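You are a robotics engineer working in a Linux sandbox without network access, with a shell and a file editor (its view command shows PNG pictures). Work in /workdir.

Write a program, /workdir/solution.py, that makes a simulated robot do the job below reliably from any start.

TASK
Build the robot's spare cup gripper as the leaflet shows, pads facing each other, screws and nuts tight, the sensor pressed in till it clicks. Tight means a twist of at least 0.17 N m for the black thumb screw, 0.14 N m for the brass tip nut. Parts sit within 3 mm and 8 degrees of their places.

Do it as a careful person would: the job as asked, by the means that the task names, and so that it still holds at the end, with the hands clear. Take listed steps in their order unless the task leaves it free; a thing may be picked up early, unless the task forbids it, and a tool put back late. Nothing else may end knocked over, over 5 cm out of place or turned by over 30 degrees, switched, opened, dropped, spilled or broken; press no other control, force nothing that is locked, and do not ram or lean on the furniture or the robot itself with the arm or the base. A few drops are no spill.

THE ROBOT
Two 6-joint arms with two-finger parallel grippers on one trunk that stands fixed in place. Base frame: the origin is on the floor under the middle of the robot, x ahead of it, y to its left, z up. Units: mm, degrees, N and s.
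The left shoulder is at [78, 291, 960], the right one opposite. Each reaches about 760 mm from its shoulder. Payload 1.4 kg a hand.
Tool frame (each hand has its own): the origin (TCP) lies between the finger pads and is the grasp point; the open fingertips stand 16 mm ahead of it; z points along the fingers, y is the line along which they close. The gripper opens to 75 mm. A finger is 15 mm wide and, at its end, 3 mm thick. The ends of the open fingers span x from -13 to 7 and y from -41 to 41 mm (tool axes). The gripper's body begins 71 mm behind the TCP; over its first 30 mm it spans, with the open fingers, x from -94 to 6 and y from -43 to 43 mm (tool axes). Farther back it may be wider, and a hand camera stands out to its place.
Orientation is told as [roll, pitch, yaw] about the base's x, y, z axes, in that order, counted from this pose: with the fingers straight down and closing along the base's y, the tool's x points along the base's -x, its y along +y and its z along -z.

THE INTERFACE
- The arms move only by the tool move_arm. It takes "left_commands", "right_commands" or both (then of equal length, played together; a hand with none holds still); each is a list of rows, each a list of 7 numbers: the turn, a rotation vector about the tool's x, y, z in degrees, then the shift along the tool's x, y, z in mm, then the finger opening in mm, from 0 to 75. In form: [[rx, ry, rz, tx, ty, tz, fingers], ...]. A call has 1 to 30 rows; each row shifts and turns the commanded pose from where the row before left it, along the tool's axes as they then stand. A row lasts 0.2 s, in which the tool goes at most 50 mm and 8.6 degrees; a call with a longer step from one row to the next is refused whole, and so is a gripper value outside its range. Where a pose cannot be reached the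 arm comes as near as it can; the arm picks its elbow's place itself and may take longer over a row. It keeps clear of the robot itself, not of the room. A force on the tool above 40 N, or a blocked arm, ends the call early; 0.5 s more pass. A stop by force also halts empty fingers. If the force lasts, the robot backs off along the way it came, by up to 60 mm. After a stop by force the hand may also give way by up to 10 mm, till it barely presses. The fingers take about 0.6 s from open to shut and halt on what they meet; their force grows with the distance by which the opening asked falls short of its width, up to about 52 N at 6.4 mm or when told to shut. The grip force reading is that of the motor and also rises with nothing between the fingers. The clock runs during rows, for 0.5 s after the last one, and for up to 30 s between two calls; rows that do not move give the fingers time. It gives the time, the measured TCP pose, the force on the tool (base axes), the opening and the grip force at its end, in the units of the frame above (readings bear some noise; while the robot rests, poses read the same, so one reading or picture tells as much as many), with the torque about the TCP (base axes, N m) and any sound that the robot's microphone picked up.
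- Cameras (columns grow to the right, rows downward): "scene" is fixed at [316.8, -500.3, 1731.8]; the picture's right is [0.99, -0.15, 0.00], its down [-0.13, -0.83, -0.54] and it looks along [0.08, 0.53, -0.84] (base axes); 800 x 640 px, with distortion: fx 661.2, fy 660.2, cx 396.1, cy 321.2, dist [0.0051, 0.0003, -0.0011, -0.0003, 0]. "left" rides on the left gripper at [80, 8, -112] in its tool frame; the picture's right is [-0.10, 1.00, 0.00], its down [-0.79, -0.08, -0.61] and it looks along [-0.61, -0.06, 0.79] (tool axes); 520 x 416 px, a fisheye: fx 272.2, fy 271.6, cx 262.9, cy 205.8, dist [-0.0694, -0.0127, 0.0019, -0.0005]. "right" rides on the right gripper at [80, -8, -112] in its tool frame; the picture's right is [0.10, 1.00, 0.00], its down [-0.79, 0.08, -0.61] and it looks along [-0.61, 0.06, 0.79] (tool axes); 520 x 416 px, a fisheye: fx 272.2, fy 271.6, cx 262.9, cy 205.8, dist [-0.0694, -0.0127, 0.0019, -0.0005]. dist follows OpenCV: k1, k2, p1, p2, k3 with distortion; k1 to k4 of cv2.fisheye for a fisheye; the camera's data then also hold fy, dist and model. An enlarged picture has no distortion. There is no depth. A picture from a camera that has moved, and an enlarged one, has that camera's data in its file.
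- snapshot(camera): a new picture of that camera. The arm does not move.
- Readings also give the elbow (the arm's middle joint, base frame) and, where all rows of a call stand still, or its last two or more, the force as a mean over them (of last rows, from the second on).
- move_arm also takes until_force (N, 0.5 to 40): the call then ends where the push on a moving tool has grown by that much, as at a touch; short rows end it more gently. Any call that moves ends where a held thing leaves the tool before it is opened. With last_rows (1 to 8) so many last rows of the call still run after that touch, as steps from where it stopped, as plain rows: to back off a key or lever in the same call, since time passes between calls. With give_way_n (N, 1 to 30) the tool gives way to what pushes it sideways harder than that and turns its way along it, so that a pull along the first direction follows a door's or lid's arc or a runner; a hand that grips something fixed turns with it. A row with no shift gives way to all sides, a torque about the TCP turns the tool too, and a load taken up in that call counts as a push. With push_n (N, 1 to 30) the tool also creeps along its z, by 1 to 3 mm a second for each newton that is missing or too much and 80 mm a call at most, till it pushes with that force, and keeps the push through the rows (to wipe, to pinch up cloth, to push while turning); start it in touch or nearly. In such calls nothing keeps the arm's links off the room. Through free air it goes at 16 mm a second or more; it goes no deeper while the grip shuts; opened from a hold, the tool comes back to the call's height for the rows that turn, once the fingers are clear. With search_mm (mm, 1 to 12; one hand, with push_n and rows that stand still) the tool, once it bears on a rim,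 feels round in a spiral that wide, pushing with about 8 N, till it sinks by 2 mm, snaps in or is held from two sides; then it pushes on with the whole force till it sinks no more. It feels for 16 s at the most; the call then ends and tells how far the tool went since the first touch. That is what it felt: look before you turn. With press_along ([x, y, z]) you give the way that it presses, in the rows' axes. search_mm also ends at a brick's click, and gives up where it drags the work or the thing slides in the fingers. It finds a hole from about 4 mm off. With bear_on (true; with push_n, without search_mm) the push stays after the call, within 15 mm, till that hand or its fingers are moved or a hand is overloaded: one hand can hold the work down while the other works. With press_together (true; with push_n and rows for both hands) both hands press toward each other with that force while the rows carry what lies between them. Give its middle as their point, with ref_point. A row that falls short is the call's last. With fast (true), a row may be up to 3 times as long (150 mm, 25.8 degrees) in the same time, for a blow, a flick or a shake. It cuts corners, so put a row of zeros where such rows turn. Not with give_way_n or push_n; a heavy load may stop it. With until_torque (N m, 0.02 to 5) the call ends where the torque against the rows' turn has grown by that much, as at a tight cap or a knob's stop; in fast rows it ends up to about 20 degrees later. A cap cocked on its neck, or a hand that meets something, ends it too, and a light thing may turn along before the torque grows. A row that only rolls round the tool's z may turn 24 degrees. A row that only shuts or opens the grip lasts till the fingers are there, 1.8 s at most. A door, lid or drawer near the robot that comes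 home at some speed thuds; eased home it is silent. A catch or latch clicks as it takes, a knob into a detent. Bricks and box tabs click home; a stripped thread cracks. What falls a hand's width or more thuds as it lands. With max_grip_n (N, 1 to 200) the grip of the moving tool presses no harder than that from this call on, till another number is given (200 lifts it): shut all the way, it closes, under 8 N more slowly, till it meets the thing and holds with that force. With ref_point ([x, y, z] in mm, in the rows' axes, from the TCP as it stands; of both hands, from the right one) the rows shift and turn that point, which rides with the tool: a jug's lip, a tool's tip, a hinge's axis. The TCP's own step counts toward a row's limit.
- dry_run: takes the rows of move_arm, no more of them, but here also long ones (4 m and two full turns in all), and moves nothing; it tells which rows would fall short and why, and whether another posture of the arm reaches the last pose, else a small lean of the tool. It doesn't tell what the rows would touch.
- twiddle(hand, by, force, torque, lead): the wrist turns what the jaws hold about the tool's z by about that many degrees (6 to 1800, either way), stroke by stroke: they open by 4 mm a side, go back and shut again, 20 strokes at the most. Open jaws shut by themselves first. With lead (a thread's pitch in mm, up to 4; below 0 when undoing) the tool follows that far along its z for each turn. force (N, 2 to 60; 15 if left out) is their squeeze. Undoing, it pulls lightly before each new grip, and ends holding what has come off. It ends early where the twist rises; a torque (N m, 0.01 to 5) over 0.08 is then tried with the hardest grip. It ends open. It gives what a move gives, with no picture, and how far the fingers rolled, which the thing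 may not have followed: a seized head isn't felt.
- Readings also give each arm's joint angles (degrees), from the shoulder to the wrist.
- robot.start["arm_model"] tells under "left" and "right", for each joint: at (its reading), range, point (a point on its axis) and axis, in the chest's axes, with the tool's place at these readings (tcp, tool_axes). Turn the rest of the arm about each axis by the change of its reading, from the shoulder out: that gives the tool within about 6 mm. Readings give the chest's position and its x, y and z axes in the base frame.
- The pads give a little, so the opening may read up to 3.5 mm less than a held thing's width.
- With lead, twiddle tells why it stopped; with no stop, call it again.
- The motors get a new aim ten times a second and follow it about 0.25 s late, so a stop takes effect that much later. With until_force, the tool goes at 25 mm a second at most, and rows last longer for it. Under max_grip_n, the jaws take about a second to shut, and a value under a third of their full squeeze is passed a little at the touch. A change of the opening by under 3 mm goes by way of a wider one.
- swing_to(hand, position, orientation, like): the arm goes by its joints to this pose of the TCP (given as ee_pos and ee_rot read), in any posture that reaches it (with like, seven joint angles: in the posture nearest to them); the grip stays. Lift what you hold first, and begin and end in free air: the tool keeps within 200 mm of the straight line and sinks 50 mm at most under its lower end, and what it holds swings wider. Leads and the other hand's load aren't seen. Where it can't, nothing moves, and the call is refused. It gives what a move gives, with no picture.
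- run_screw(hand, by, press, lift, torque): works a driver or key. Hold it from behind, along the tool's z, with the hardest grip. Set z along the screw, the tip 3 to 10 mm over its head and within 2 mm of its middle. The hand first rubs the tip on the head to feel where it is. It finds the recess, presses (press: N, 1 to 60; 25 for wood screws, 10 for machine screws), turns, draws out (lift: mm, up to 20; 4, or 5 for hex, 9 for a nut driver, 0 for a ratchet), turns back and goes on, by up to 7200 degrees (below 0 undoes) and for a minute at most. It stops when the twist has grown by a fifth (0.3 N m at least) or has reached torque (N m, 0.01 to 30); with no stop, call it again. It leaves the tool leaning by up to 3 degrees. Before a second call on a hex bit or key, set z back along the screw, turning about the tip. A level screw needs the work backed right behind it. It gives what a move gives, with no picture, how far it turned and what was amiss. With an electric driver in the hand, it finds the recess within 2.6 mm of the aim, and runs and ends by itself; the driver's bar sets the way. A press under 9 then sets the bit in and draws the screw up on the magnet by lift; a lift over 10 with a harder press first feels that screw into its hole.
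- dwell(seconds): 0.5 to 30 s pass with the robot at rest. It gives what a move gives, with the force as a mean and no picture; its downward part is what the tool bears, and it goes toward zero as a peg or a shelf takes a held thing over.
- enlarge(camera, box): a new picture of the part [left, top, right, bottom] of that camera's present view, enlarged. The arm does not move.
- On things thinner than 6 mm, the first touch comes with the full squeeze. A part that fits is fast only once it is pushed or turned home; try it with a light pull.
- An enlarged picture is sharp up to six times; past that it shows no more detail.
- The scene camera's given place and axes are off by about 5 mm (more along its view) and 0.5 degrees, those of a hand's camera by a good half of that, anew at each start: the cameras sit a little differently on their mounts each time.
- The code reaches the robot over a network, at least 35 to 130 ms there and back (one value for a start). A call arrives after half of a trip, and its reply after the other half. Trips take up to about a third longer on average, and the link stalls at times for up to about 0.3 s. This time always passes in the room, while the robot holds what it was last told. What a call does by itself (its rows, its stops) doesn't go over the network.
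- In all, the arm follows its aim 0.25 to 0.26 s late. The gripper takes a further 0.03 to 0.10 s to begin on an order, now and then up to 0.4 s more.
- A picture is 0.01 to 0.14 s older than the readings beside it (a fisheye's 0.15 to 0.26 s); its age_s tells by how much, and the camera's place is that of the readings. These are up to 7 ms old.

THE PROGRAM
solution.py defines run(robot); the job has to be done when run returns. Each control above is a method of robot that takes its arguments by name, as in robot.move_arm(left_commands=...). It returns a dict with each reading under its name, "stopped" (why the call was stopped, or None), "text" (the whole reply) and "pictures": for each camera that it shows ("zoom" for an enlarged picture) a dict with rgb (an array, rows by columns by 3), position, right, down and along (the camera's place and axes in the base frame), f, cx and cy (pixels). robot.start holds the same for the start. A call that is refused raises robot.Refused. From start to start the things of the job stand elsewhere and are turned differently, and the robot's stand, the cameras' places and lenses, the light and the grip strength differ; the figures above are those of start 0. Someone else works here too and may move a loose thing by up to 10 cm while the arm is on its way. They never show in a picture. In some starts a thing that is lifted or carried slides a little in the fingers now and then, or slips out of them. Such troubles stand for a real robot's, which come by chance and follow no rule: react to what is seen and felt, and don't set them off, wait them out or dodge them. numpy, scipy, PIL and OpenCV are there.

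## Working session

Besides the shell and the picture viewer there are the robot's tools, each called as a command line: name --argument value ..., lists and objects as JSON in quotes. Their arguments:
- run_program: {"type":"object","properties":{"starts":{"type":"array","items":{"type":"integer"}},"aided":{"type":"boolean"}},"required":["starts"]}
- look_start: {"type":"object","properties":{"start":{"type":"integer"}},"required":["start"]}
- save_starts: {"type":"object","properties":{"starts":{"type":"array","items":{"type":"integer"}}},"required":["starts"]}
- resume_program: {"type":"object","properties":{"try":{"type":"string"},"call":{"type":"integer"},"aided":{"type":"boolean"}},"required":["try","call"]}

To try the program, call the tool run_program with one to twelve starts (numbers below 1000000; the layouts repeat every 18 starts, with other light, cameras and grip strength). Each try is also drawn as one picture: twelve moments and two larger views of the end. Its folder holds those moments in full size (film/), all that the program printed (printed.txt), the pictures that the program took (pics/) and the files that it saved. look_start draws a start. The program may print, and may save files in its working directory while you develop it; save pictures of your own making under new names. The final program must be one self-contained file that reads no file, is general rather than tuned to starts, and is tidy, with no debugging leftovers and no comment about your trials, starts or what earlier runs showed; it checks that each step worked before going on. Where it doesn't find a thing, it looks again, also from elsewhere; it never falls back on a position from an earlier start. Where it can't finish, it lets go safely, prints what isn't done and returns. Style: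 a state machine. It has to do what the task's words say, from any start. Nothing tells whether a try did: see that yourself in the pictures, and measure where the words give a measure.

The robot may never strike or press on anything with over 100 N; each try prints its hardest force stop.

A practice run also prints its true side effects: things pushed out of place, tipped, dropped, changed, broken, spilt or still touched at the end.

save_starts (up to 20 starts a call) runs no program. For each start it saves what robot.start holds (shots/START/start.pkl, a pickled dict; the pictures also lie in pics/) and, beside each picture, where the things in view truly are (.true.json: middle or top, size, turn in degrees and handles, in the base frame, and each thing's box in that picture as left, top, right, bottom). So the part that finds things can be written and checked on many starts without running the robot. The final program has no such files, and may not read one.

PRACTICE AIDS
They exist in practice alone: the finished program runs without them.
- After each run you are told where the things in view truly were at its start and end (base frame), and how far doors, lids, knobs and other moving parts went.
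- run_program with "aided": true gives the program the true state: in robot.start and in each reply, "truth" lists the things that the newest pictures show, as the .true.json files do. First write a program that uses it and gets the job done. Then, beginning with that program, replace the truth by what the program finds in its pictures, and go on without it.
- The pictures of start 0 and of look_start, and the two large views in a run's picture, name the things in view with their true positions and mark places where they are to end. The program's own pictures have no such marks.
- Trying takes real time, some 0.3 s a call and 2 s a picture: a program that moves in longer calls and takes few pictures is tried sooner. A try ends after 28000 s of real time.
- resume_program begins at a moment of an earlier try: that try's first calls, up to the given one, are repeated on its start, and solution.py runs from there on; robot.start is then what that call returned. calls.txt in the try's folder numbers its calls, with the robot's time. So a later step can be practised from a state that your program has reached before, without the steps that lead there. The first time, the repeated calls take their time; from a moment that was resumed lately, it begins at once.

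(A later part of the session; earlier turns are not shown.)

```bash
cd /workdir; cat src/m7_cell.py; cat src/m1_geom.py
```

```text
from m6_arm import *
def log(*a): pass


# ----------------------------------------------------------------------------
# The work cell: what stands where. Everything is told relative to the housing as it was first found.
# ----------------------------------------------------------------------------

FREE = np.array([30.0, 30, 30, 10, 10, 10])
BENCH = rect(-570, 560, -300, 190)


class Part:
    def __init__(self, kind, frame, score):
        self.kind, self.frame, self.score = kind, frame, score
        self.seat, self.outlook = None, 0.0

    def centre(self):
        return apply(self.frame, self.kind.shape.ball()[0])

    def corners(self):
        return apply(self.frame, self.kind.shape.corners())


@functools.lru_cache(None)
def platform_shape(margin=0):
    shape = Shape("platform")
    shape.block(rect(-110, 150 + margin, -420 - margin, 420 + margin), 800 - margin, 848 + margin)
    shape.block(circle(30 + margin, -40, count=8), 848, 1500)
    for y in (-300, 300):
        shape.block(circle(38 + margin, 60, y, 12), 848, 1000)
    return shape


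class Cell:
    def __init__(self, robot):
        self.robot = robot
        self.arms = [Arm(self, side) for side in ("left", "right")]
        self.lens = robot.start["pictures"]["scene"]
        self.eye = camera_of(self.lens)
        self.housing = None
        self.fixtures = {"platform": (platform_shape(), np.eye(4))}
        self.parts = []
        self.working = None
        self.heard = ""

    def call(self, name, **arguments):
        reply = getattr(self.robot, name)(**arguments)
        for arm in self.arms:
            if arm.side + "_ee_pos" in reply:
                arm.read(reply)
        self.heard += " ".join(line for line in reply["text"].lower().splitlines() if line.startswith("heard"))
        return reply

    def add(self, part):
        if part.kind is BOARD:
            self.fixtures["board"] = BOARD.shape, part.frame
            self.parts += [Part(DOWEL, part.frame @ flat(x, y, 6), 0.0) for x, y in DOWEL_HOLES]
            return
        if part.kind is COVER:
            self.fixtures.setdefault("cradle", (CRADLE, part.frame))
        self.parts.append(part)

    def prune(self):
        """Where more of a kind have been seen than the kit holds, forget those that show least clearly now."""
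        for kind in KINDS:
            for part in self.loose(kind) * (self.lacking(kind) < 0):
                found = self.fit_resting(kind, [part.frame], self.scene_view(part.corners(), 20), 6.0, part)
                if found.count > 40 and found.score < 0.4:
                    part.score = found.score
            while self.lacking(kind) < 0:
                self.parts.remove(min(self.loose(kind), key=lambda part: part.score))

    def area(self, x0, x1):
        return apply(self.housing, grid((x0, x1), (-220, 190), (-HOUSING_HEIGHT, -20)))

    def loose(self, kind=None):
        held = [arm.held for arm in self.arms]
        return [part for part in self.parts if kind in (None, part.kind) and not part.seat and part not in held]

    def lacking(self, kind):
        return kind.count - sum(part.kind is kind for part in self.parts)

    def standing(self, *left_out):
        """The shape and pose of everything that is not in a hand."""
        left_out += tuple(arm.held for arm in self.arms)
        return list(self.fixtures.values()) + [(part.kind.shape, part.frame) for part in self.parts if part not in left_out]

    def room(self, solids, enough, *left_out, floor=True):
        """The room round some solids, as far as it is less than enough. From itself the robot keeps wide open jaws off."""
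        room, things = enough, self.standing(*left_out)
        centres = np.array([apply(frame, shape.ball()[0]) for shape, frame in things])
        radii = np.array([shape.ball()[1] for shape, _ in things])
        for shape, frame in solids:
            if floor:
                room = min(room, apply(frame, shape.corners())[:, 2].min() - TABLE)
            room = min(room, clearance(jaws_shape(75) if shape.name == "jaws" else shape, frame, platform_shape(14), np.eye(4), max(room, 1.0)))
            centre, radius = shape.ball()
            for k in np.flatnonzero(norm(centres - apply(frame, centre)) < radii + radius + room):
                room = min(room, clearance(shape, frame, *things[k], max(room, 1.0)))
        return room

    def blockers(self, *left_out):
        held = [(arm.held.kind.shape, arm.tool() @ arm.grasp, 1.5) for arm in self.arms if arm.held and arm.held not in left_out]
        return held + [(shape, frame, 0.0) for shape, frame in self.standing(*left_out)]

    def scene_view(self, points=None, margin=8.0):
        box = [0, 0, *np.shape(self.lens["rgb"])[1::-1]]
        if points is not None:
            local = apply(inv(self.eye), points)
            local = np.vstack([local + corner for corner in grid((-margin, margin), (-margin, margin), (0,))])
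            box = box_round(self.lens, local, np.array(box[2:]) / 6)
        picture = self.call("enlarge", camera="scene", box=box)["pictures"]["zoom"]
        screens = [(shape, inv(self.eye) @ frame, grow + 1) for arm in self.arms for shape, frame, grow in arm.blockers()]
        return View(picture, self.eye, screens)

    def supports(self, kind):
        """What a thing of this kind may stand on above the table: the height of its top, its frame and its half sizes."""
        sizes = {"board": (16, (125, 60))} if kind is not COVER else {"board": (16, (125, 60)), "cradle": (0, (40, 30))}
        return [(self.fixtures[name][1][2, 3] + top, self.fixtures[name][1], half)
                for name, (top, half) in sizes.items() if name in self.fixtures]

    def floor(self, kind):
        return TABLE + (12 if kind is COVER and "cradle" not in self.fixtures else 0)

    def levels(self, kind):
        return [level for level, _, _ in self.supports(kind)] + [self.floor(kind)]

    def level_at(self, spot, kind):
        return max([self.floor(kind)] + [level for level, frame, half in self.supports(kind)
                                         if (np.abs(apply(inv(frame), (*spot[:2], 0))[:2]) < half).all()])

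    def fit_resting(self, kind, frames, view, reach, *left_out):
        """Fit a part that rests on something level, near one of these poses."""
        slack = slack_about(frames[0], pose(apply(frames[0], kind.shape.ball()[0])), (5, 5, 0.5, 0.4, 0.4, 10))
        return search([view], [(kind.shape, np.eye(4))], frames, reach, slack, self.blockers(*left_out), keep=min(len(frames), 3))

    # Keeping the arms apart

    def parking(self, arm):
        """The folded posture in which an arm hides least of the table from the scene camera."""
        table = np.vstack([grid(span(450, 50), span(160, 40), (-HOUSING_HEIGHT,)), grid(span(120, 10), span(30, 15), (0, 80))])
        table, choices = apply(self.housing, table), []
        for heading in (-10, -35, -60, -85, -110):
            joints = Arm.FOLDED + (heading, 0, 0, 0, 0, 0)
            solids = arm.solids(arm.tool_at(joints)) + [(arm.links(joints), np.eye(4))]
            share = np.any([hidden(table, self.eye[:3, 3], *solid) for solid in solids], 0).mean()
            choices.append((share + abs(heading + 40) * 1e-4, joints))
        return min(choices, key=lambda choice: choice[0])[1]

    def strain(self, arm, tools, rise):
        """How badly an arm works at each of these tool poses, and up to so far above them."""
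        raised_tools = tools.copy()
        raised_tools[:, 2, 3] += rise
        (joints, spare), (_, spare_above) = arm.chain.inverse(tools), arm.chain.inverse(raised_tools)
        lean = np.degrees(np.arccos(np.clip(-tools[:, 2, 2], -1, 1)))
        sight = np.degrees(np.arcsin(tools[:, 2, :3] @ unit(arm.mount[:3, 3])))
        cost = ((np.maximum(78 - joints[:, 2], 0) / 18) ** 2 + (lean / 45) ** 2 + (np.maximum(35 - sight, 0) / 20) ** 2
                + (np.maximum(20 - np.minimum(spare, spare_above + 4), 0) / 8) ** 2 + (joints[:, 5] / 200) ** 2)
        other = self.arms[self.arms[0] is arm]
        apart = norm((tools[:, :3, 3] - other.chain.forward(other.parked)[0][:3, 3])[:, :2])
        return np.where((spare > 7) & (spare_above > 3) & (apart > 190), cost, np.inf)

    def park(self, arm):
        if np.abs(arm.parked - arm.joints).max() > 5:
            arm.swing(arm.parked)
        arm.trim = np.eye(4)
        self.working = None

    def make_way(self, arm):
        if self.working not in (None, arm):
            self.park(self.working)
        self.working = arm

    # Finding the housing, and the cameras from it

    def housing_guesses(self, view):
        """Places where a picture shows a bright rim round a dark pocket."""
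        xs, ys, pitch = np.arange(-100, 950, 3.0), np.arange(-850, 850, 3.0), 3.0
        plan, inside = plan_view(view, flat(z=TABLE + HOUSING_HEIGHT), xs, ys)
        tone = np.log(plan.min(2) + 15).astype(np.float32)
        stencil, guesses = grid(span(120, pitch), span(120, pitch), (0,)), []
        for yaw in range(0, 180, 4):
            x, y = np.abs(apply(flat(yaw=-yaw), stencil)[:, :2]).T.reshape(2, 81, 81)
            rim, pocket = (x < 112) & (y < 27) & ((x > 79) | (y > 20)), (x < 74) & (y < 15)
            light, dark = (cv2.filter2D(tone, -1, (mask / mask.sum()).astype(np.float32)) for mask in (rim, pocket))
            uneven = cv2.filter2D(tone ** 2, -1, (rim / rim.sum()).astype(np.float32)) - light ** 2
            match = (light - dark - np.sqrt(np.abs(uneven))) * inside
            row, column = np.unravel_index(match.argmax(), match.shape)
            guesses.append((match.max(), flat(xs[row], ys[column], TABLE + HOUSING_HEIGHT, yaw)))
        guesses.sort(key=lambda guess: -guess[0])
        apart = []
        for _, frame in guesses:
            if all(gap(frame, other)[0] > 60 for other in apart):
                apart.append(frame)
        return apart[:3]

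    def find_housing(self):
        group = [(HOUSING, np.eye(4))]
        for guess in self.housing_guesses(self.scene_view()):
            view = self.scene_view(apply(guess, HOUSING.corners()), 15)
            found = search([view], group, [guess @ flat(yaw=yaw) for yaw in (-2, 0, 2)], 12, (12, 12, 8, 1, 1, 3))
            if found.score > 0.55 and found.count > 150:
                level = flat(*found.frame[:2, 3], TABLE + HOUSING_HEIGHT, yaw_of(found.frame))
                self.eye = level @ inv(fit([view], group, found.frame, FREE, reaches=(3,)).frame) @ self.eye
                self.housing = level @ flat(yaw=180 * (level[:2, 1] @ level[:2, 3] > 0))
                self.fixtures["housing"] = HOUSING, self.housing
                return True
        return False

    def find_leaflet(self):
        view, group = self.scene_view(), [(LEAFLET, np.eye(4))]
        frames = [self.housing @ flat(x, y, -HOUSING_HEIGHT, yaw) for x, y, yaw in grid(span(240, 80), (-200, -280), span(24, 3))]
        found = search([view], group, frames, 45, (30, 30, 3, 0.5, 0.5, 4), self.blockers(), keep=3)
        if found.score > 0.5:
            self.fixtures["leaflet"] = LEAFLET, found.frame
        return found.score > 0.5

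    def sight_work(self, arm, views, reach=5.0):
        """Find the hand camera from the housing in its pictures. Returns whether that worked."""
        firm = [part for part in self.parts if part.seat and part.kind is COVER]
        group = [(HOUSING, np.eye(4))] + [(part.kind.shape, inv(self.housing) @ part.frame) for part in firm]
        blockers = [blocker for blocker in self.blockers(*firm) if blocker[0] is not HOUSING]
        camera = views[0].camera
        carried = carry_step(inv(self.housing) @ camera)
        stiffness = np.linalg.inv(carried @ arm.calibration.uncertainty(arm.joints) @ carried.T * 2)
        frames = [self.housing @ flat(yaw=yaw) for yaw in span(reach / 8, 3)] if reach > 16 else [self.housing]
        found = search(views, group, frames, reach, stiffness, blockers, level=False, keep=1 + 2 * (reach > 16))
        if found.score < 0.5 or found.count < 40:
            return False
        seen_from = self.housing @ inv(found.frame) @ camera
        carried = carry_step(inv(camera) @ found.frame)
        arm.calibration.learn(arm.joints, seen_from, carried @ np.linalg.inv(found.information + stiffness / 50) @ carried.T)
        arm.trim = seen_from @ inv(arm.calibration.camera(arm.joints))
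        for view in views:
            view.camera = seen_from
        return True

    def sight_tower(self, rack, views):
        """Find a rack anew, with all that it carries: it can slide in the housing, and rock a little."""
        tower = [part for part in self.parts if part.seat and part.seat.root() is rack]
        firm = [part for part in tower if part.kind not in (PAD, NUT)]
        before, guided = rack.part.frame, rack.home(self.housing)
        group = [(part.kind.shape, inv(before) @ part.frame) for part in firm]
        steps = grid(span(7, 0.35), (-0.3, 0.3), (0,), span(1.5, 0.375), (0,), (0,))
        found = search_along(views, group, guided @ flat((inv(guided) @ before)[0, 3]), steps,
                             (3, 0.5, 0.3, 0.7, 0.6, 0.7), self.blockers(*firm))
        if found.score > 0.35:
            for part in tower:
                part.frame = found.frame @ inv(before) @ part.frame
        for part in firm:
            if part.kind is not RACK:
                nominal = part.kind.nearest(part.seat.frame(self.housing), part.frame)
                found = fit(views, [(part.kind.shape, np.eye(4))], part.frame, (0.3, 0.3, 0.2, 0.3, 0.3, 3),
                            self.blockers(part), (6, 3), nominal)
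                part.frame = found.frame if found.score > 0.4 and gap(found.frame, nominal)[0] < 1.2 else nominal
        for part in tower:
            if part.kind is PAD:
                part.frame = part.seat.frame(self.housing)

    def sight_seat(self, arm, seat, points, reach=2.0):
        """Measure anew where a hand and a seat are. Returns the views, which show these points too."""
        along = np.clip(seat.home(np.eye(4))[0, 3], -80, 80)
        wider = np.vstack([apply(self.housing, grid((along - 36, along + 36), (-28, 28), (0,))), points])
        views = [arm.view(wider, reach + 2), self.scene_view(wider)]
        if not self.sight_work(arm, views[:1], reach + 3):
            self.sight_work(arm, views[:1], 15)
        if not views[0].inside(views[0].project(points)).all() and seat.kind is not COVER:
            views.insert(0, arm.view(points, reach + 12))
        if seat.root().kind is RACK and seat.root().part:
            self.sight_tower(seat.root(), views)
        return views

    def look_down_on(self, spot):
        """Bring a hand's camera over a spot; returns that arm, or None."""
        for arm in sorted(self.arms, key=lambda arm: norm(spot - arm.chain.base)):
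            tools, joints = arm.viewpoints(spot, (330, 400, 480), (4, 16))
            steep = unit((tools @ arm.mount)[:, :3, 3] - spot)[:, 2] - 0.001 * np.abs(joints - Chain.SQUARE)[:, 4:].sum(1)
            for k in np.argsort(-steep)[:40]:
                if steep[k] > 0.55 and tools[k, 2, 3] > TABLE + 140 and self.room(arm.solids(tools[k], 75), 35) >= 35:
                    if not arm.calibrated:
                        self.calibrate(arm)
                    arm.travel(tools[k], Arm.WIDEST, 0)
                    return arm
        return None

    def calibrate(self, arm):
        """Look at the housing from all round, and at the arm's own fingers."""
        target = self.housing[:3, 3]
        tools, joints = arm.viewpoints(target, (280, 360, 450, 560), (4, 16))
        eyes = (tools @ arm.mount)[:, :3, 3] - target
        usable = (tools[:, 2, 3] > TABLE + 165) & (unit(eyes)[:, 2] > 0.42)
        tools, joints, far = tools[usable], joints[usable], norm(eyes[usable])
        novelty, chosen = np.full(len(tools), 90.0), []
        while len(chosen) < 7 and novelty.max() > 0:
            best = np.argmax(novelty * (1.6 - far / 500))
            if self.room(arm.solids(tools[best]), 60) >= 60:
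                chosen.append(joints[best])
                novelty = np.minimum(novelty, norm((joints - joints[best]) * (2, 1.5, 1, 1, 1, 0.6)))
            novelty[best] = 0
        finger_views = []
        while chosen:
            arm.trim = np.eye(4)
            arm.swing(chosen.pop(int(np.argmin([norm(choice - arm.joints) for choice in chosen]))), 50)
            reach = (70, 45, 30, 25)[min(len(arm.calibration.sightings), 3)]
            self.sight_work(arm, [arm.view(apply(self.housing, HOUSING.corners()), reach * 0.7)], reach)
            if len(chosen) % 2:
                finger_views.append(arm.view(apply(arm.tool(), grid((6,), (-36, 36), (-25, 18)))))
                finger_views[-1].camera, finger_views[-1].screens = arm.mount, ()
        found = search(finger_views, [(jaws_shape(50), np.eye(4))], [np.eye(4)], 9, (3, 3, 3, 0.25, 0.25, 0.25), level=False, keep=3)
        if len(arm.calibration.sightings) < 4 or found.score < 0.4:
            raise Setback("the %s hand's camera could not be calibrated" % arm.side)
        arm.mount = inv(found.frame) @ arm.mount
        arm.calibrated = True
import functools
import itertools

import cv2
import numpy as np
from scipy.spatial import ConvexHull
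from scipy.spatial.transform import Rotation


# ----------------------------------------------------------------------------
# Poses: 4 x 4 matrices in mm; angles in degrees
# ----------------------------------------------------------------------------

UP = np.array([0.0, 0.0, 1.0])
FINGERS_DOWN = np.diag([-1.0, 1.0, -1.0])


def norm(v):
    return np.linalg.norm(v, axis=-1)


def unit(v):
    v = np.asarray(v, float)
    return v / np.maximum(norm(v), 1e-12)[..., None]


def wrap(angle, period=360.0):
    return (angle + period / 2) % period - period / 2


def turn(vector):
    return cv2.Rodrigues(np.radians(np.asarray(vector, float)))[0]


def turn_of(matrix):
    return Rotation.from_matrix(matrix).as_rotvec(degrees=True)


def pose(position=(0, 0, 0), axes=None):
    result = np.eye(4)
    result[:3, 3] = position
    if axes is not None:
        result[:3, :3] = axes
    return result


def flat(x=0.0, y=0.0, z=0.0, yaw=0.0):
    return pose((x, y, z), turn((0, 0, yaw)))


def spin(x=0.0, y=0.0, z=0.0):
    return pose(axes=turn((x, y, z)))


def inv(frame):
    return np.linalg.inv(frame)


def apply(frame, points):
    return np.asarray(points, float) @ frame[:3, :3].T + frame[:3, 3]


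def shifted(frame, by):
    return pose(frame[:3, 3] + by, frame[:3, :3])


def step(vector):
    """The pose of a shift (first three numbers) and a turn (last three)."""
    return pose(vector[:3], turn(vector[3:]))


def step_of(frame):
    return np.r_[frame[:3, 3], turn_of(frame[:3, :3])]


def gap(a, b):
    """Distance and angle between two poses."""
    between = step_of(inv(a) @ b)
    return norm(between[:3]), norm(between[3:])


def blend(a, b, share):
    return a @ step(step_of(inv(a) @ b) * share)


def yaw_of(frame):
    return np.degrees(np.arctan2(frame[1, 0] - frame[0, 1], frame[0, 0] + frame[1, 1]))


def tilt_of(frame):
    return np.degrees(np.arccos(np.clip(frame[2, 2], -1, 1)))


def carry_step(frame):
    """The matrix that tells a step of this frame as a step of the frame it is given in."""
    axes = frame[:3, :3]
    return np.block([[axes, np.radians(np.cross(frame[:3, 3], axes.T).T)], [np.zeros((3, 3)), axes]])


def grid(*axes):
    return np.stack(np.meshgrid(*axes, indexing="ij"), -1).reshape(-1, len(axes)).astype(float)


def span(reach, pitch):
    count = int(np.ceil(reach / pitch))
    return np.linspace(-reach, reach, 2 * count + 1)


def turns(vectors):
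    """Many turns at once, as poses."""
    result = np.tile(np.eye(4), (len(vectors), 1, 1))
    result[:, :3, :3] = Rotation.from_rotvec(vectors, degrees=True).as_matrix()
    return result


def orbit(frame, centre, angles):
    """A frame, turned by each of these angles about the vertical through a point."""
    return pose(centre) @ turns(np.outer(angles, UP)) @ pose(-centre) @ frame
```

```bash
cd /workdir; cat src/m9_plan.py; cat src/m8_finder.py
```

```text
from m8_finder import *


# ----------------------------------------------------------------------------
# Planning: which arm holds a part how, and where it sets it down on the way if one hold will not do
# ----------------------------------------------------------------------------

class Hold:
    """A way to hold a kind of part: the tool's pose in the part's frame."""

    def __init__(self, kind, tool, width, cost, rough):
        self.kind, self.tool, self.width, self.cost, self.rough = kind, tool, width, cost, rough

    def fits(self):
        return all(clearance(shape, self.tool, self.kind.shape, np.eye(4), 3) > 0.5
                   for shape in (jaws_shape(self.width + (8 if self.rough else 3)), wrist_shape()))


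@functools.lru_cache(None)
def holds_of(kind):
    """Each grip at every pitch; slanting fingers take the part nearer to their leading corner."""
    holds, pitches = [], [-55, -45, -35, -25, *range(-170, 181, 10)]
    for grip in kind.grips + kind.rough_grips:
        (point, heading, width, depths), rough = grip, grip in kind.rough_grips
        for side, pitch, depth in itertools.product((0,) if kind.round else (0, 180), pitches, depths):
            tool = (flat(*point, heading + side) @ spin(y=pitch) @ pose(axes=FINGERS_DOWN)
                    @ flat(2.5 * np.sin(np.radians(2 * pitch)), 0, depth - 16))
            cost = 0.25 * (depths[0] - depth) + 0.03 * norm(np.subtract(point, kind.grips[0][0]))
            holds.append(Hold(kind, tool, width, cost + 2.5 * rough, rough))
    return holds


class Move:
    """One arm takes a part from one pose to another, which is a seat or a place on the table."""

    def __init__(self, part, arm, hold, start, end, seat, cost):
        self.part, self.arm, self.hold, self.start, self.end, self.seat, self.cost = part, arm, hold, start, end, seat, cost


class Planner:
    """A graph of places and of holds by an arm; an edge is a tool pose, checked for room only when it is wanted."""

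    RELAY = 2.5
    SIDE_ROOM = 6

    def __init__(self, cell, parts, seats):
        self.cell, self.kind, self.holds = cell, parts[0].kind, holds_of(parts[0].kind)
        self.parts, self.seats = parts, seats
        self.edges = []
        self.places = [self.levelled(part.frame) for part in self.parts]
        self.places += [shifted(seat.home(cell.housing), UP * release_height(self.kind)) for seat in seats]
        self.ends = len(self.places)
        self.connect(range(len(self.parts)), 0.5, 60)
        self.connect(range(len(self.parts), self.ends), 1.0, seats[0].entries[0] + 25)

    def levelled(self, frame):
        """A round part's pose, turned about its axis so that the jaws close level if it lies."""
        lying = self.kind.round and abs(frame[2, 2]) < 0.9
        return frame @ flat(yaw=np.degrees(np.arctan2(frame[2, 1], frame[2, 0]))) if lying else frame

    def connect(self, numbers, care, rise, extra=0.0):
        """Add the edges of some places."""
        hold_tools, hold_costs, rough = (np.array([getattr(hold, key) for hold in self.holds]) for key in ("tool", "cost", "rough"))
        local = self.kind.alike[:, None] @ hold_tools[None]
        for number in numbers:
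            place = self.places[number]
            heights = place[2] @ local
            usable = (heights[..., 2] < -0.25) & (np.abs(heights[..., 1]) < 0.35)
            if number >= len(self.parts):
                usable &= ~rough | (number >= self.ends and tilt_of(place) < 5)
            alike, hold = np.nonzero(usable)
            lowest = [(heights[alike, hold] @ raised(shape.corners(), 1).T).min(1) for shape in (jaws_shape(20), wrist_shape())]
            floor = min(TABLE, apply(place, self.kind.shape.corners())[:, 2].min())
            clear = (lowest[0] > floor + 0.5) & (lowest[1] > floor + 6)
            alike, hold = alike[clear], hold[clear]
            tools = place @ local[alike, hold]
            for index, arm in enumerate(self.cell.arms):
                cost = care * self.cell.strain(arm, tools, rise) + hold_costs[hold] / 2 + extra + 0.01
                self.edges.append(np.c_[np.full(len(hold), number), 2 * hold + index, alike, cost, 0 * hold][cost < 50])

    def add_relays(self, nearest=-150):
        """Add free spots on the table, with every way for the part to lie there. A screw may be let topple over."""
        cell, kind = self.cell, self.kind
        rests = list(kind.rests)
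        if kind is SCREW and any(tilt_of(part.frame) > 170 for part in self.parts):
            rests.append((kind.grounded(spin(y=100)), 16))
        radius = min(norm(apply(kind.rests[0][0], kind.shape.corners())[:, :2]).max(), 60)
        pillar = Shape("pillar")
        pillar.block(circle(radius, count=12), 0, 40)
        spots = apply(cell.housing, grid(span(420, 30), np.arange(nearest, 160 - radius, 30), (-HOUSING_HEIGHT,)))
        spots = np.vstack([spots] + [np.r_[part.centre()[:2], TABLE] for part in self.parts if nearest < 0])
        rooms = np.array([min(clearance(pillar, pose(spot), *thing, 30) for thing in cell.standing(*self.near(spot)))
                          for spot in spots])
        left, right = (norm((spots - arm.chain.base)[:, :2]) for arm in cell.arms)
        wishes = [np.maximum(left, right)] + [np.abs(far - wish) + share * norm(spots - cell.housing[:3, 3])
                                              for far in (left, right) for wish, share in ((270, 0.2), (400, 0.2), (520, 0.2), (430, -0.1))]
        spots = list(spots[np.unique([np.argmin(wish - 5 * rooms + 1e4 * (rooms < 10)) for wish in wishes])])
        if kind is COVER and "board" in cell.fixtures:
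            spots += list(apply(cell.fixtures["board"][1], grid((-70, 0, 70), (0,), (16,))))
        for spot, (rest, tipping) in itertools.product(spots, rests):
            if tipping > 15:
                first, lying = len(self.places), abs(rest[2, 2]) < 0.9
                self.places += [flat(*spot, yaw) @ rest for yaw in kind.yaws(rest, 20)]
                self.connect(range(first, len(self.places)), 0.5, 60, self.RELAY / 2 + lying * (1 + kind.round) + 10 / tipping)

    def near(self, spot):
        return [part for part in self.parts if norm((part.centre() - spot)[:2]) < 1]

    def crowding(self, number, hold, frame):
        """What it costs that the hand has little room at a place."""
        if not hold.fits:
            return np.inf
        tool, room = frame @ hold.tool, 8.0
        left_out = self.near(apply(frame, self.kind.shape.ball()[0]))
        seated = len(self.parts) <= number < self.ends
        if number >= self.ends and self.cell.room([(self.kind.shape, shifted(frame, UP * 9))], 8, *left_out) < 7:
            return np.inf
        wide = hold.width + (self.SIDE_ROOM if seated else 2 * self.SIDE_ROOM)
        for rise, opening in ((0, wide), (0, hold.width), (12, wide), (30, wide), (55, wide)):
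            raised_tool = shifted(tool, UP * rise)
            room = min(self.cell.room([(jaws_shape(opening), raised_tool)], room, *left_out, floor=False),
                       self.cell.room([(wrist_shape(), raised_tool)], room + 5, *left_out) - 5)
            if room < 0.8:
                return np.inf
        return 3 / room - 3 / 8

    def easiest_pick(self):
        """What it costs at the least to pick up the first part."""
        edges, least = np.vstack(self.edges[:2]), np.inf
        for _, node, alike, cost, _ in edges[np.argsort(edges[:, 3])]:
            if cost < least:
                hold, frame = self.holds[int(node) // 2], self.places[0] @ self.kind.alike[int(alike)]
                least = min(least, cost + self.crowding(0, hold, frame))
        return least

    def best(self, direct=True):
        """The first move on the cheapest way from a part to a seat, or None."""
        edges = np.vstack(self.edges)
        self.edges = [edges]
        count, (place, node, alike) = len(self.places), edges[:, :3].astype(int).T
        source = place < len(self.parts)
        for _ in range(1500):
            reach, carried = np.full(count, np.inf), np.full(2 * len(self.holds), np.inf)
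            reach[len(self.parts):self.ends] = 0
            for _ in range(0 if count == self.ends else 3):
                np.minimum.at(carried, node, np.where(source, np.inf, reach[place] + edges[:, 3]))
                np.minimum.at(reach, place, carried[node] + edges[:, 3])
            fetched, ending = carried + np.inf, ~source if direct else place >= self.ends
            np.minimum.at(fetched, node, np.where(ending, reach[place] + edges[:, 3], np.inf))
            totals = np.where(source, fetched[node] + edges[:, 3], np.inf)
            if totals.min(initial=np.inf) == np.inf:
                break
            way = [totals.argmin()]
            while True:
                way.append(np.argmin(np.where(ending & (node == node[way[-1]]), reach[place] + edges[:, 3], np.inf)))
                at, ending = place[way[-1]], ~source
                if at < self.ends:
                    break
                way.append(np.argmin(np.where(place == at, carried[node] + edges[:, 3], np.inf)))
            frames = [self.places[place[k]] @ self.kind.alike[alike[k]] for k in way]
            if edges[way, 4].all():
                seat = self.seats[at - len(self.parts)] if len(way) == 2 else None
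                hold, index = divmod(node[way[0]], 2)
                return Move(self.parts[place[way[0]]], self.cell.arms[index], self.holds[hold], *frames[:2], seat, totals.min())
            for k, frame in zip(way, frames):
                if not edges[k, 4]:
                    edges[k, 3:] += self.crowding(place[k], self.holds[node[k] // 2], frame), 1
        return None


def release_height(kind):
    """The cover is held deeper than it is thick, so it slides down its dowels by itself at the last."""
    return 6.0 if kind is COVER else 0.0


def plan(cell, seats):
    planner = Planner(cell, cell.loose(seats[0].kind), seats)
    move = planner.best()
    if move is None or move.cost > Planner.RELAY + 1.5:
        planner.add_relays()
        move = planner.best() or move
    return move


def foresee(cell, steps):
    """Note on each part how hard it will be to pick up when its turn comes, with the assembly grown so far."""
    real = cell.parts
    for seats in steps:
        ghosts = [Part(seat.kind, seat.home(cell.housing), 1.0) for seat in seats]
        parts, cell.parts = cell.loose(seats[0].kind), cell.parts + ghosts[1:]
        for part in parts:
            part.outlook = Planner(cell, [part], seats).easiest_pick()
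        cell.parts = [part for part in cell.parts if part not in parts] + ghosts[:1]
    cell.parts = real


def plan_ahead(cell, later_steps):
    """A move that fetches a part from where the growing assembly would put it out of reach, or None."""
    for seats in later_steps:
        for part in cell.loose(seats[0].kind):
            if part.outlook > 5 and (planner := Planner(cell, [part], seats)).easiest_pick() < part.outlook - 3:
                planner.add_relays(nearest=30)
                if move := planner.best(direct=False):
                    return move
    return None


def plan_strokes(cell, seat):
    """The arm, the tool's pose in the seat's frame and the clockwise stroke from it that turn a screw or nut soonest."""
    frame, angles, best = seat.frame(cell.housing), np.arange(0, -720, -10.0), (np.inf, None)
    for hold in holds_of(seat.kind):
        if hold.tool[2, 2] > -0.3 or not hold.fits:
            continue
        tools = orbit(frame @ hold.tool, frame[:3, 3], angles)
        roomy = [cell.room([(jaws_shape(hold.width + 9), tool), (wrist_shape(), tool)], 4, seat.part) >= 3.5 for tool in tools[:36]]
        for arm in cell.arms:
            joints, spare = arm.chain.inverse(tools)
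            smooth = np.abs(np.diff(joints, axis=0, prepend=joints[:1])).max(1) < 30
            for elbow in (60, 45, 30):
                usable = np.tile(roomy, 2) & smooth & (spare > 9) & (joints[:, 2] > elbow) & (cell.strain(arm, tools, 30) < np.inf)
                for first, last in np.flatnonzero(np.diff(np.r_[0, usable, 0])).reshape(-1, 2):
                    stroke = angles[first] - angles[last - 1]
                    cost = 110 / (stroke + 1e-3) + (60 - elbow) / 50 + 1 + hold.tool[2, 2] + hold.cost / 3 + 0.2 * (arm is not cell.working)
                    if stroke > 20 and cost < best[0]:
                        best = cost, (arm, hold, inv(frame) @ tools[first], stroke)
    return best[1]
from m7_cell import *


# ----------------------------------------------------------------------------
# Finding loose things: patches of odd colour on the bench, matched first by silhouette, then by edges
# ----------------------------------------------------------------------------

DEBUG=0
def paint(mask, shape, pixels):
    """Fill in the silhouette of a shape, given the pixels of its corners."""
    pixels, first = np.clip(pixels * 8, -1e5, 1e5).round().astype(np.int32), 0
    for points, _ in shape.blocks:
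        cv2.fillConvexPoly(mask, cv2.convexHull(pixels[first:first + len(points)]), 1, shift=3)
        first += len(points)
    return mask


def widened(mask, reach):
    size = 2 * int(np.ceil(reach)) + 1
    return cv2.dilate(mask.astype(np.uint8), cv2.getStructuringElement(cv2.MORPH_ELLIPSE, (size, size))) > 0


class Scan:
    """Where a view shows something on the bench that no known thing accounts for."""

    def __init__(self, cell, view, spot):
        self.cell, self.view = cell, view
        self.scale = min(1.0, view.mm_per_pixel(spot) / 0.7)
        self.mm = view.mm_per_pixel(spot) / self.scale
        small = cv2.resize(view.tone, None, fx=self.scale, fy=self.scale, interpolation=cv2.INTER_AREA)
        red, green, blue = np.log(cv2.GaussianBlur(small, (0, 0), 0.6) + 4).transpose(2, 0, 1)
        colours = np.dstack([red - green, green - blue, green])
        self.size = green.shape
        ground = view.at_height(self.enlarged(np.indices(self.size)[::-1].transpose(1, 2, 0)), TABLE)
        ground = apply(inv(cell.housing), ground)[..., :2]
        self.open = ((ground > BENCH.min(0)) & (ground < BENCH.max(0))).all(-1)
        board = np.zeros(self.size, bool)
        for shape, frame, _ in cell.blockers() + [(s, view.camera @ place, g) for s, place, g in view.screens]:
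            if shape is BOARD.shape:
                board = self.silhouette(shape, frame)
            else:
                self.cover(shape, frame)
        bare = colours[self.open & ~board] if (self.open & ~board).any() else colours[0]
        colours -= np.median(bare[bare[:, 2] < np.percentile(bare[:, 2], 25) + 0.4], axis=0)
        wood = np.median(colours[board], axis=0)[:2] if board.any() else np.ones(2)
        woody = np.clip(colours[..., :2] @ wood / (wood @ wood), 0, 1.3) * widened(board, 5 / self.mm)
        self.odd = np.clip((norm(colours[..., :2] - woody[..., None] * wood) - 0.11) / 0.05, -1, 1)
        self.hue, self.tone = np.degrees(np.arctan2(colours[..., 1], colours[..., 0])), colours[..., 2]
        if "board" not in cell.fixtures:
            self.odd = np.maximum(self.odd, np.clip((self.tone - 0.45) / 0.1, -1, 1))

    def enlarged(self, pixels):
        return (pixels + 0.5) / self.scale - 0.5

    def project(self, points):
        return (self.view.project(points) + 0.5) * self.scale - 0.5

    def silhouette(self, shape, frame):
        return paint(np.zeros(self.size, np.uint8), shape, self.project(apply(frame, shape.corners()))) > 0

    def cover(self, shape, frame):
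        self.open &= ~widened(self.silhouette(shape, frame), (4 if shape.ball()[1] > 100 else 2) / self.mm)

    def patches(self):
        """Masks of the unexplained patches, the largest first."""
        odd = cv2.morphologyEx((self.open & (self.odd > 0.5)).astype(np.uint8), cv2.MORPH_OPEN, np.ones((2, 2)))
        count, labels = cv2.connectedComponents(widened(odd, 2 / self.mm).astype(np.uint8))
        areas = np.bincount(labels[odd > 0], minlength=count) * self.mm ** 2
        return [(labels == k) & (odd > 0) for k in np.argsort(-areas) if areas[k] > 45]

    def extent(self, patch):
        """Points round whatever makes a patch."""
        pixels = self.enlarged(cv2.convexHull(cv2.findNonZero(patch.astype(np.uint8))).reshape(-1, 2))
        return self.view.at_height(pixels, TABLE + 10)

    def evidence(self, kind, where=...):
        """From 1 where a pixel has the colour of this kind to -1 where it shows bare table."""
        hue, stray, darkest, lightest = kind.colour
        odd, tone = self.odd[where], self.tone[where]
        likely = (np.abs(wrap(self.hue[where] - hue)) < stray) & (tone > darkest) & (tone < lightest)
        dark = np.clip(-tone / 0.4 - 0.7, 0, 1.5 if kind.colour is BLACK else 1)
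        plain = odd * (1 - dark) * (0.4 if kind.colour is STEEL else 1)
        return (np.where(odd > 0, odd * likely, plain) * self.open[where]).astype(np.float32)

    def suggests(self, kind, patch):
        """Whether enough of a patch has the colour of a kind."""
        area = (self.evidence(kind, patch) > 0).sum()
        return area > 0.2 * patch.sum() and area * self.mm ** 2 > 0.05 * kind.shape.ball()[1] ** 2

    def guesses(self, kind, patch):
        """For each way that a kind can lie: how much of a patch it accounts for, and its likeliest poses."""
        evidence = self.evidence(kind)
        rows, columns = np.nonzero(patch & (evidence > 0))
        centre, radius = kind.shape.ball()
        middle = np.array([columns.mean(), rows.mean()])
        coarse = max(1.0, radius / self.mm / 32)
        half = int(1.25 * radius / self.mm / coarse)
        reach = int(min(0.7 * radius / self.mm + 0.2 * max(np.ptp(rows), np.ptp(columns)), 80 / self.mm) / coarse)
        window = cv2.warpAffine(cv2.GaussianBlur(evidence, (0, 0), 0.4 * coarse),
                                np.c_[np.eye(2) / coarse, half + reach - middle / coarse], (2 * (half + reach) + 1,) * 2)
        for rest, _ in kind.rests:
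            height, matches = apply(rest, centre)[2], []
            footing = self.footing(middle, height, kind)
            for yaw in kind.yaws(rest, 15 / max(1, radius // 28, kind.turns // 2)):
                pixels = (self.project(apply(flat(*footing, yaw) @ rest, kind.shape.corners())) - middle) / coarse + half
                template = paint(np.zeros((2 * half + 1,) * 2, np.float32), kind.shape, pixels)
                _, match, _, shift = cv2.minMaxLoc(cv2.matchTemplate(window, template, cv2.TM_CCORR))
                if match > 0.2 * template.sum():
                    matches.append((match * coarse ** 2, yaw, middle + np.subtract(shift, reach) * coarse))
            matches.sort(key=lambda entry: -entry[0])
            if matches:
                yield matches[0][0], kind, [flat(*self.footing(pixel, height, kind), yaw) @ rest
                                            for match, yaw, pixel in matches[:12] if match > 0.85 * matches[0][0]]

    def footing(self, pixel, height, kind):
        """Where a thing stands whose middle shows at this pixel, so high over its foot."""
        for level in self.cell.levels(kind):
            x, y, _ = self.view.at_height(self.enlarged(pixel), level + height)
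            if self.cell.level_at((x, y), kind) >= level:
                return x, y, level

    def identify(self, patch, kinds):
        """The part that makes a patch, or None."""
        guesses = [guess for kind in kinds if self.suggests(kind, patch) for guess in self.guesses(kind, patch)]
        best, merit = None, 0.0
        for match, kind, frames in guesses:
            if all(match > (0.85 if other is kind else 0.55) * rival for rival, other, _ in guesses):
                found = self.cell.fit_resting(kind, frames, self.view, 5.0)
                found.score -= 0.07 * (tilt_of(found.frame) > 20)
                worth = (found.score - 0.3) * np.sqrt(found.count) * match
                if DEBUG: print(kind.name,round(match),round(tilt_of(found.frame)),round(yaw_of(found.frame)),round(found.score,2),found.count,round(worth))
                if found.score > 0.4 and worth > merit:
                    best, merit = Part(kind, found.frame, found.score), worth
        return best

    def parts(self, kinds, extent):
        """Add to the cell the parts that show within these points, and return them."""
        wanted = np.zeros(self.size, np.uint8)
        cv2.fillConvexPoly(wanted, cv2.convexHull(self.project(extent).round().astype(np.int32)), 1)
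        found = []
        while patches := [patch for patch in self.patches() if wanted[patch].mean() > 0.3]:
            part = self.identify(patches[0], kinds)
            if part:
                found.append(part)
                self.cell.add(part)
                self.cover(part.kind.shape, part.frame)
            if not part or self.open[patches[0]].mean() > 0.9:
                self.open &= ~patches[0]
        return found


def survey(cell, look, area, kinds):
    """Look at an area, then closely at each odd patch in it, and add what is recognised to the cell."""
    wide = Scan(cell, look(area), area.mean(0))
    for patch in wide.patches():
        if (patch & wide.open).sum() * wide.mm ** 2 < 45 or not any(wide.suggests(kind, patch) for kind in kinds):
            continue
        extent = wide.extent(patch)
        close = Scan(cell, look(extent, 35), extent.mean(0))
        for part in close.parts(kinds, extent):
            wide.cover(part.kind.shape, part.frame)
```

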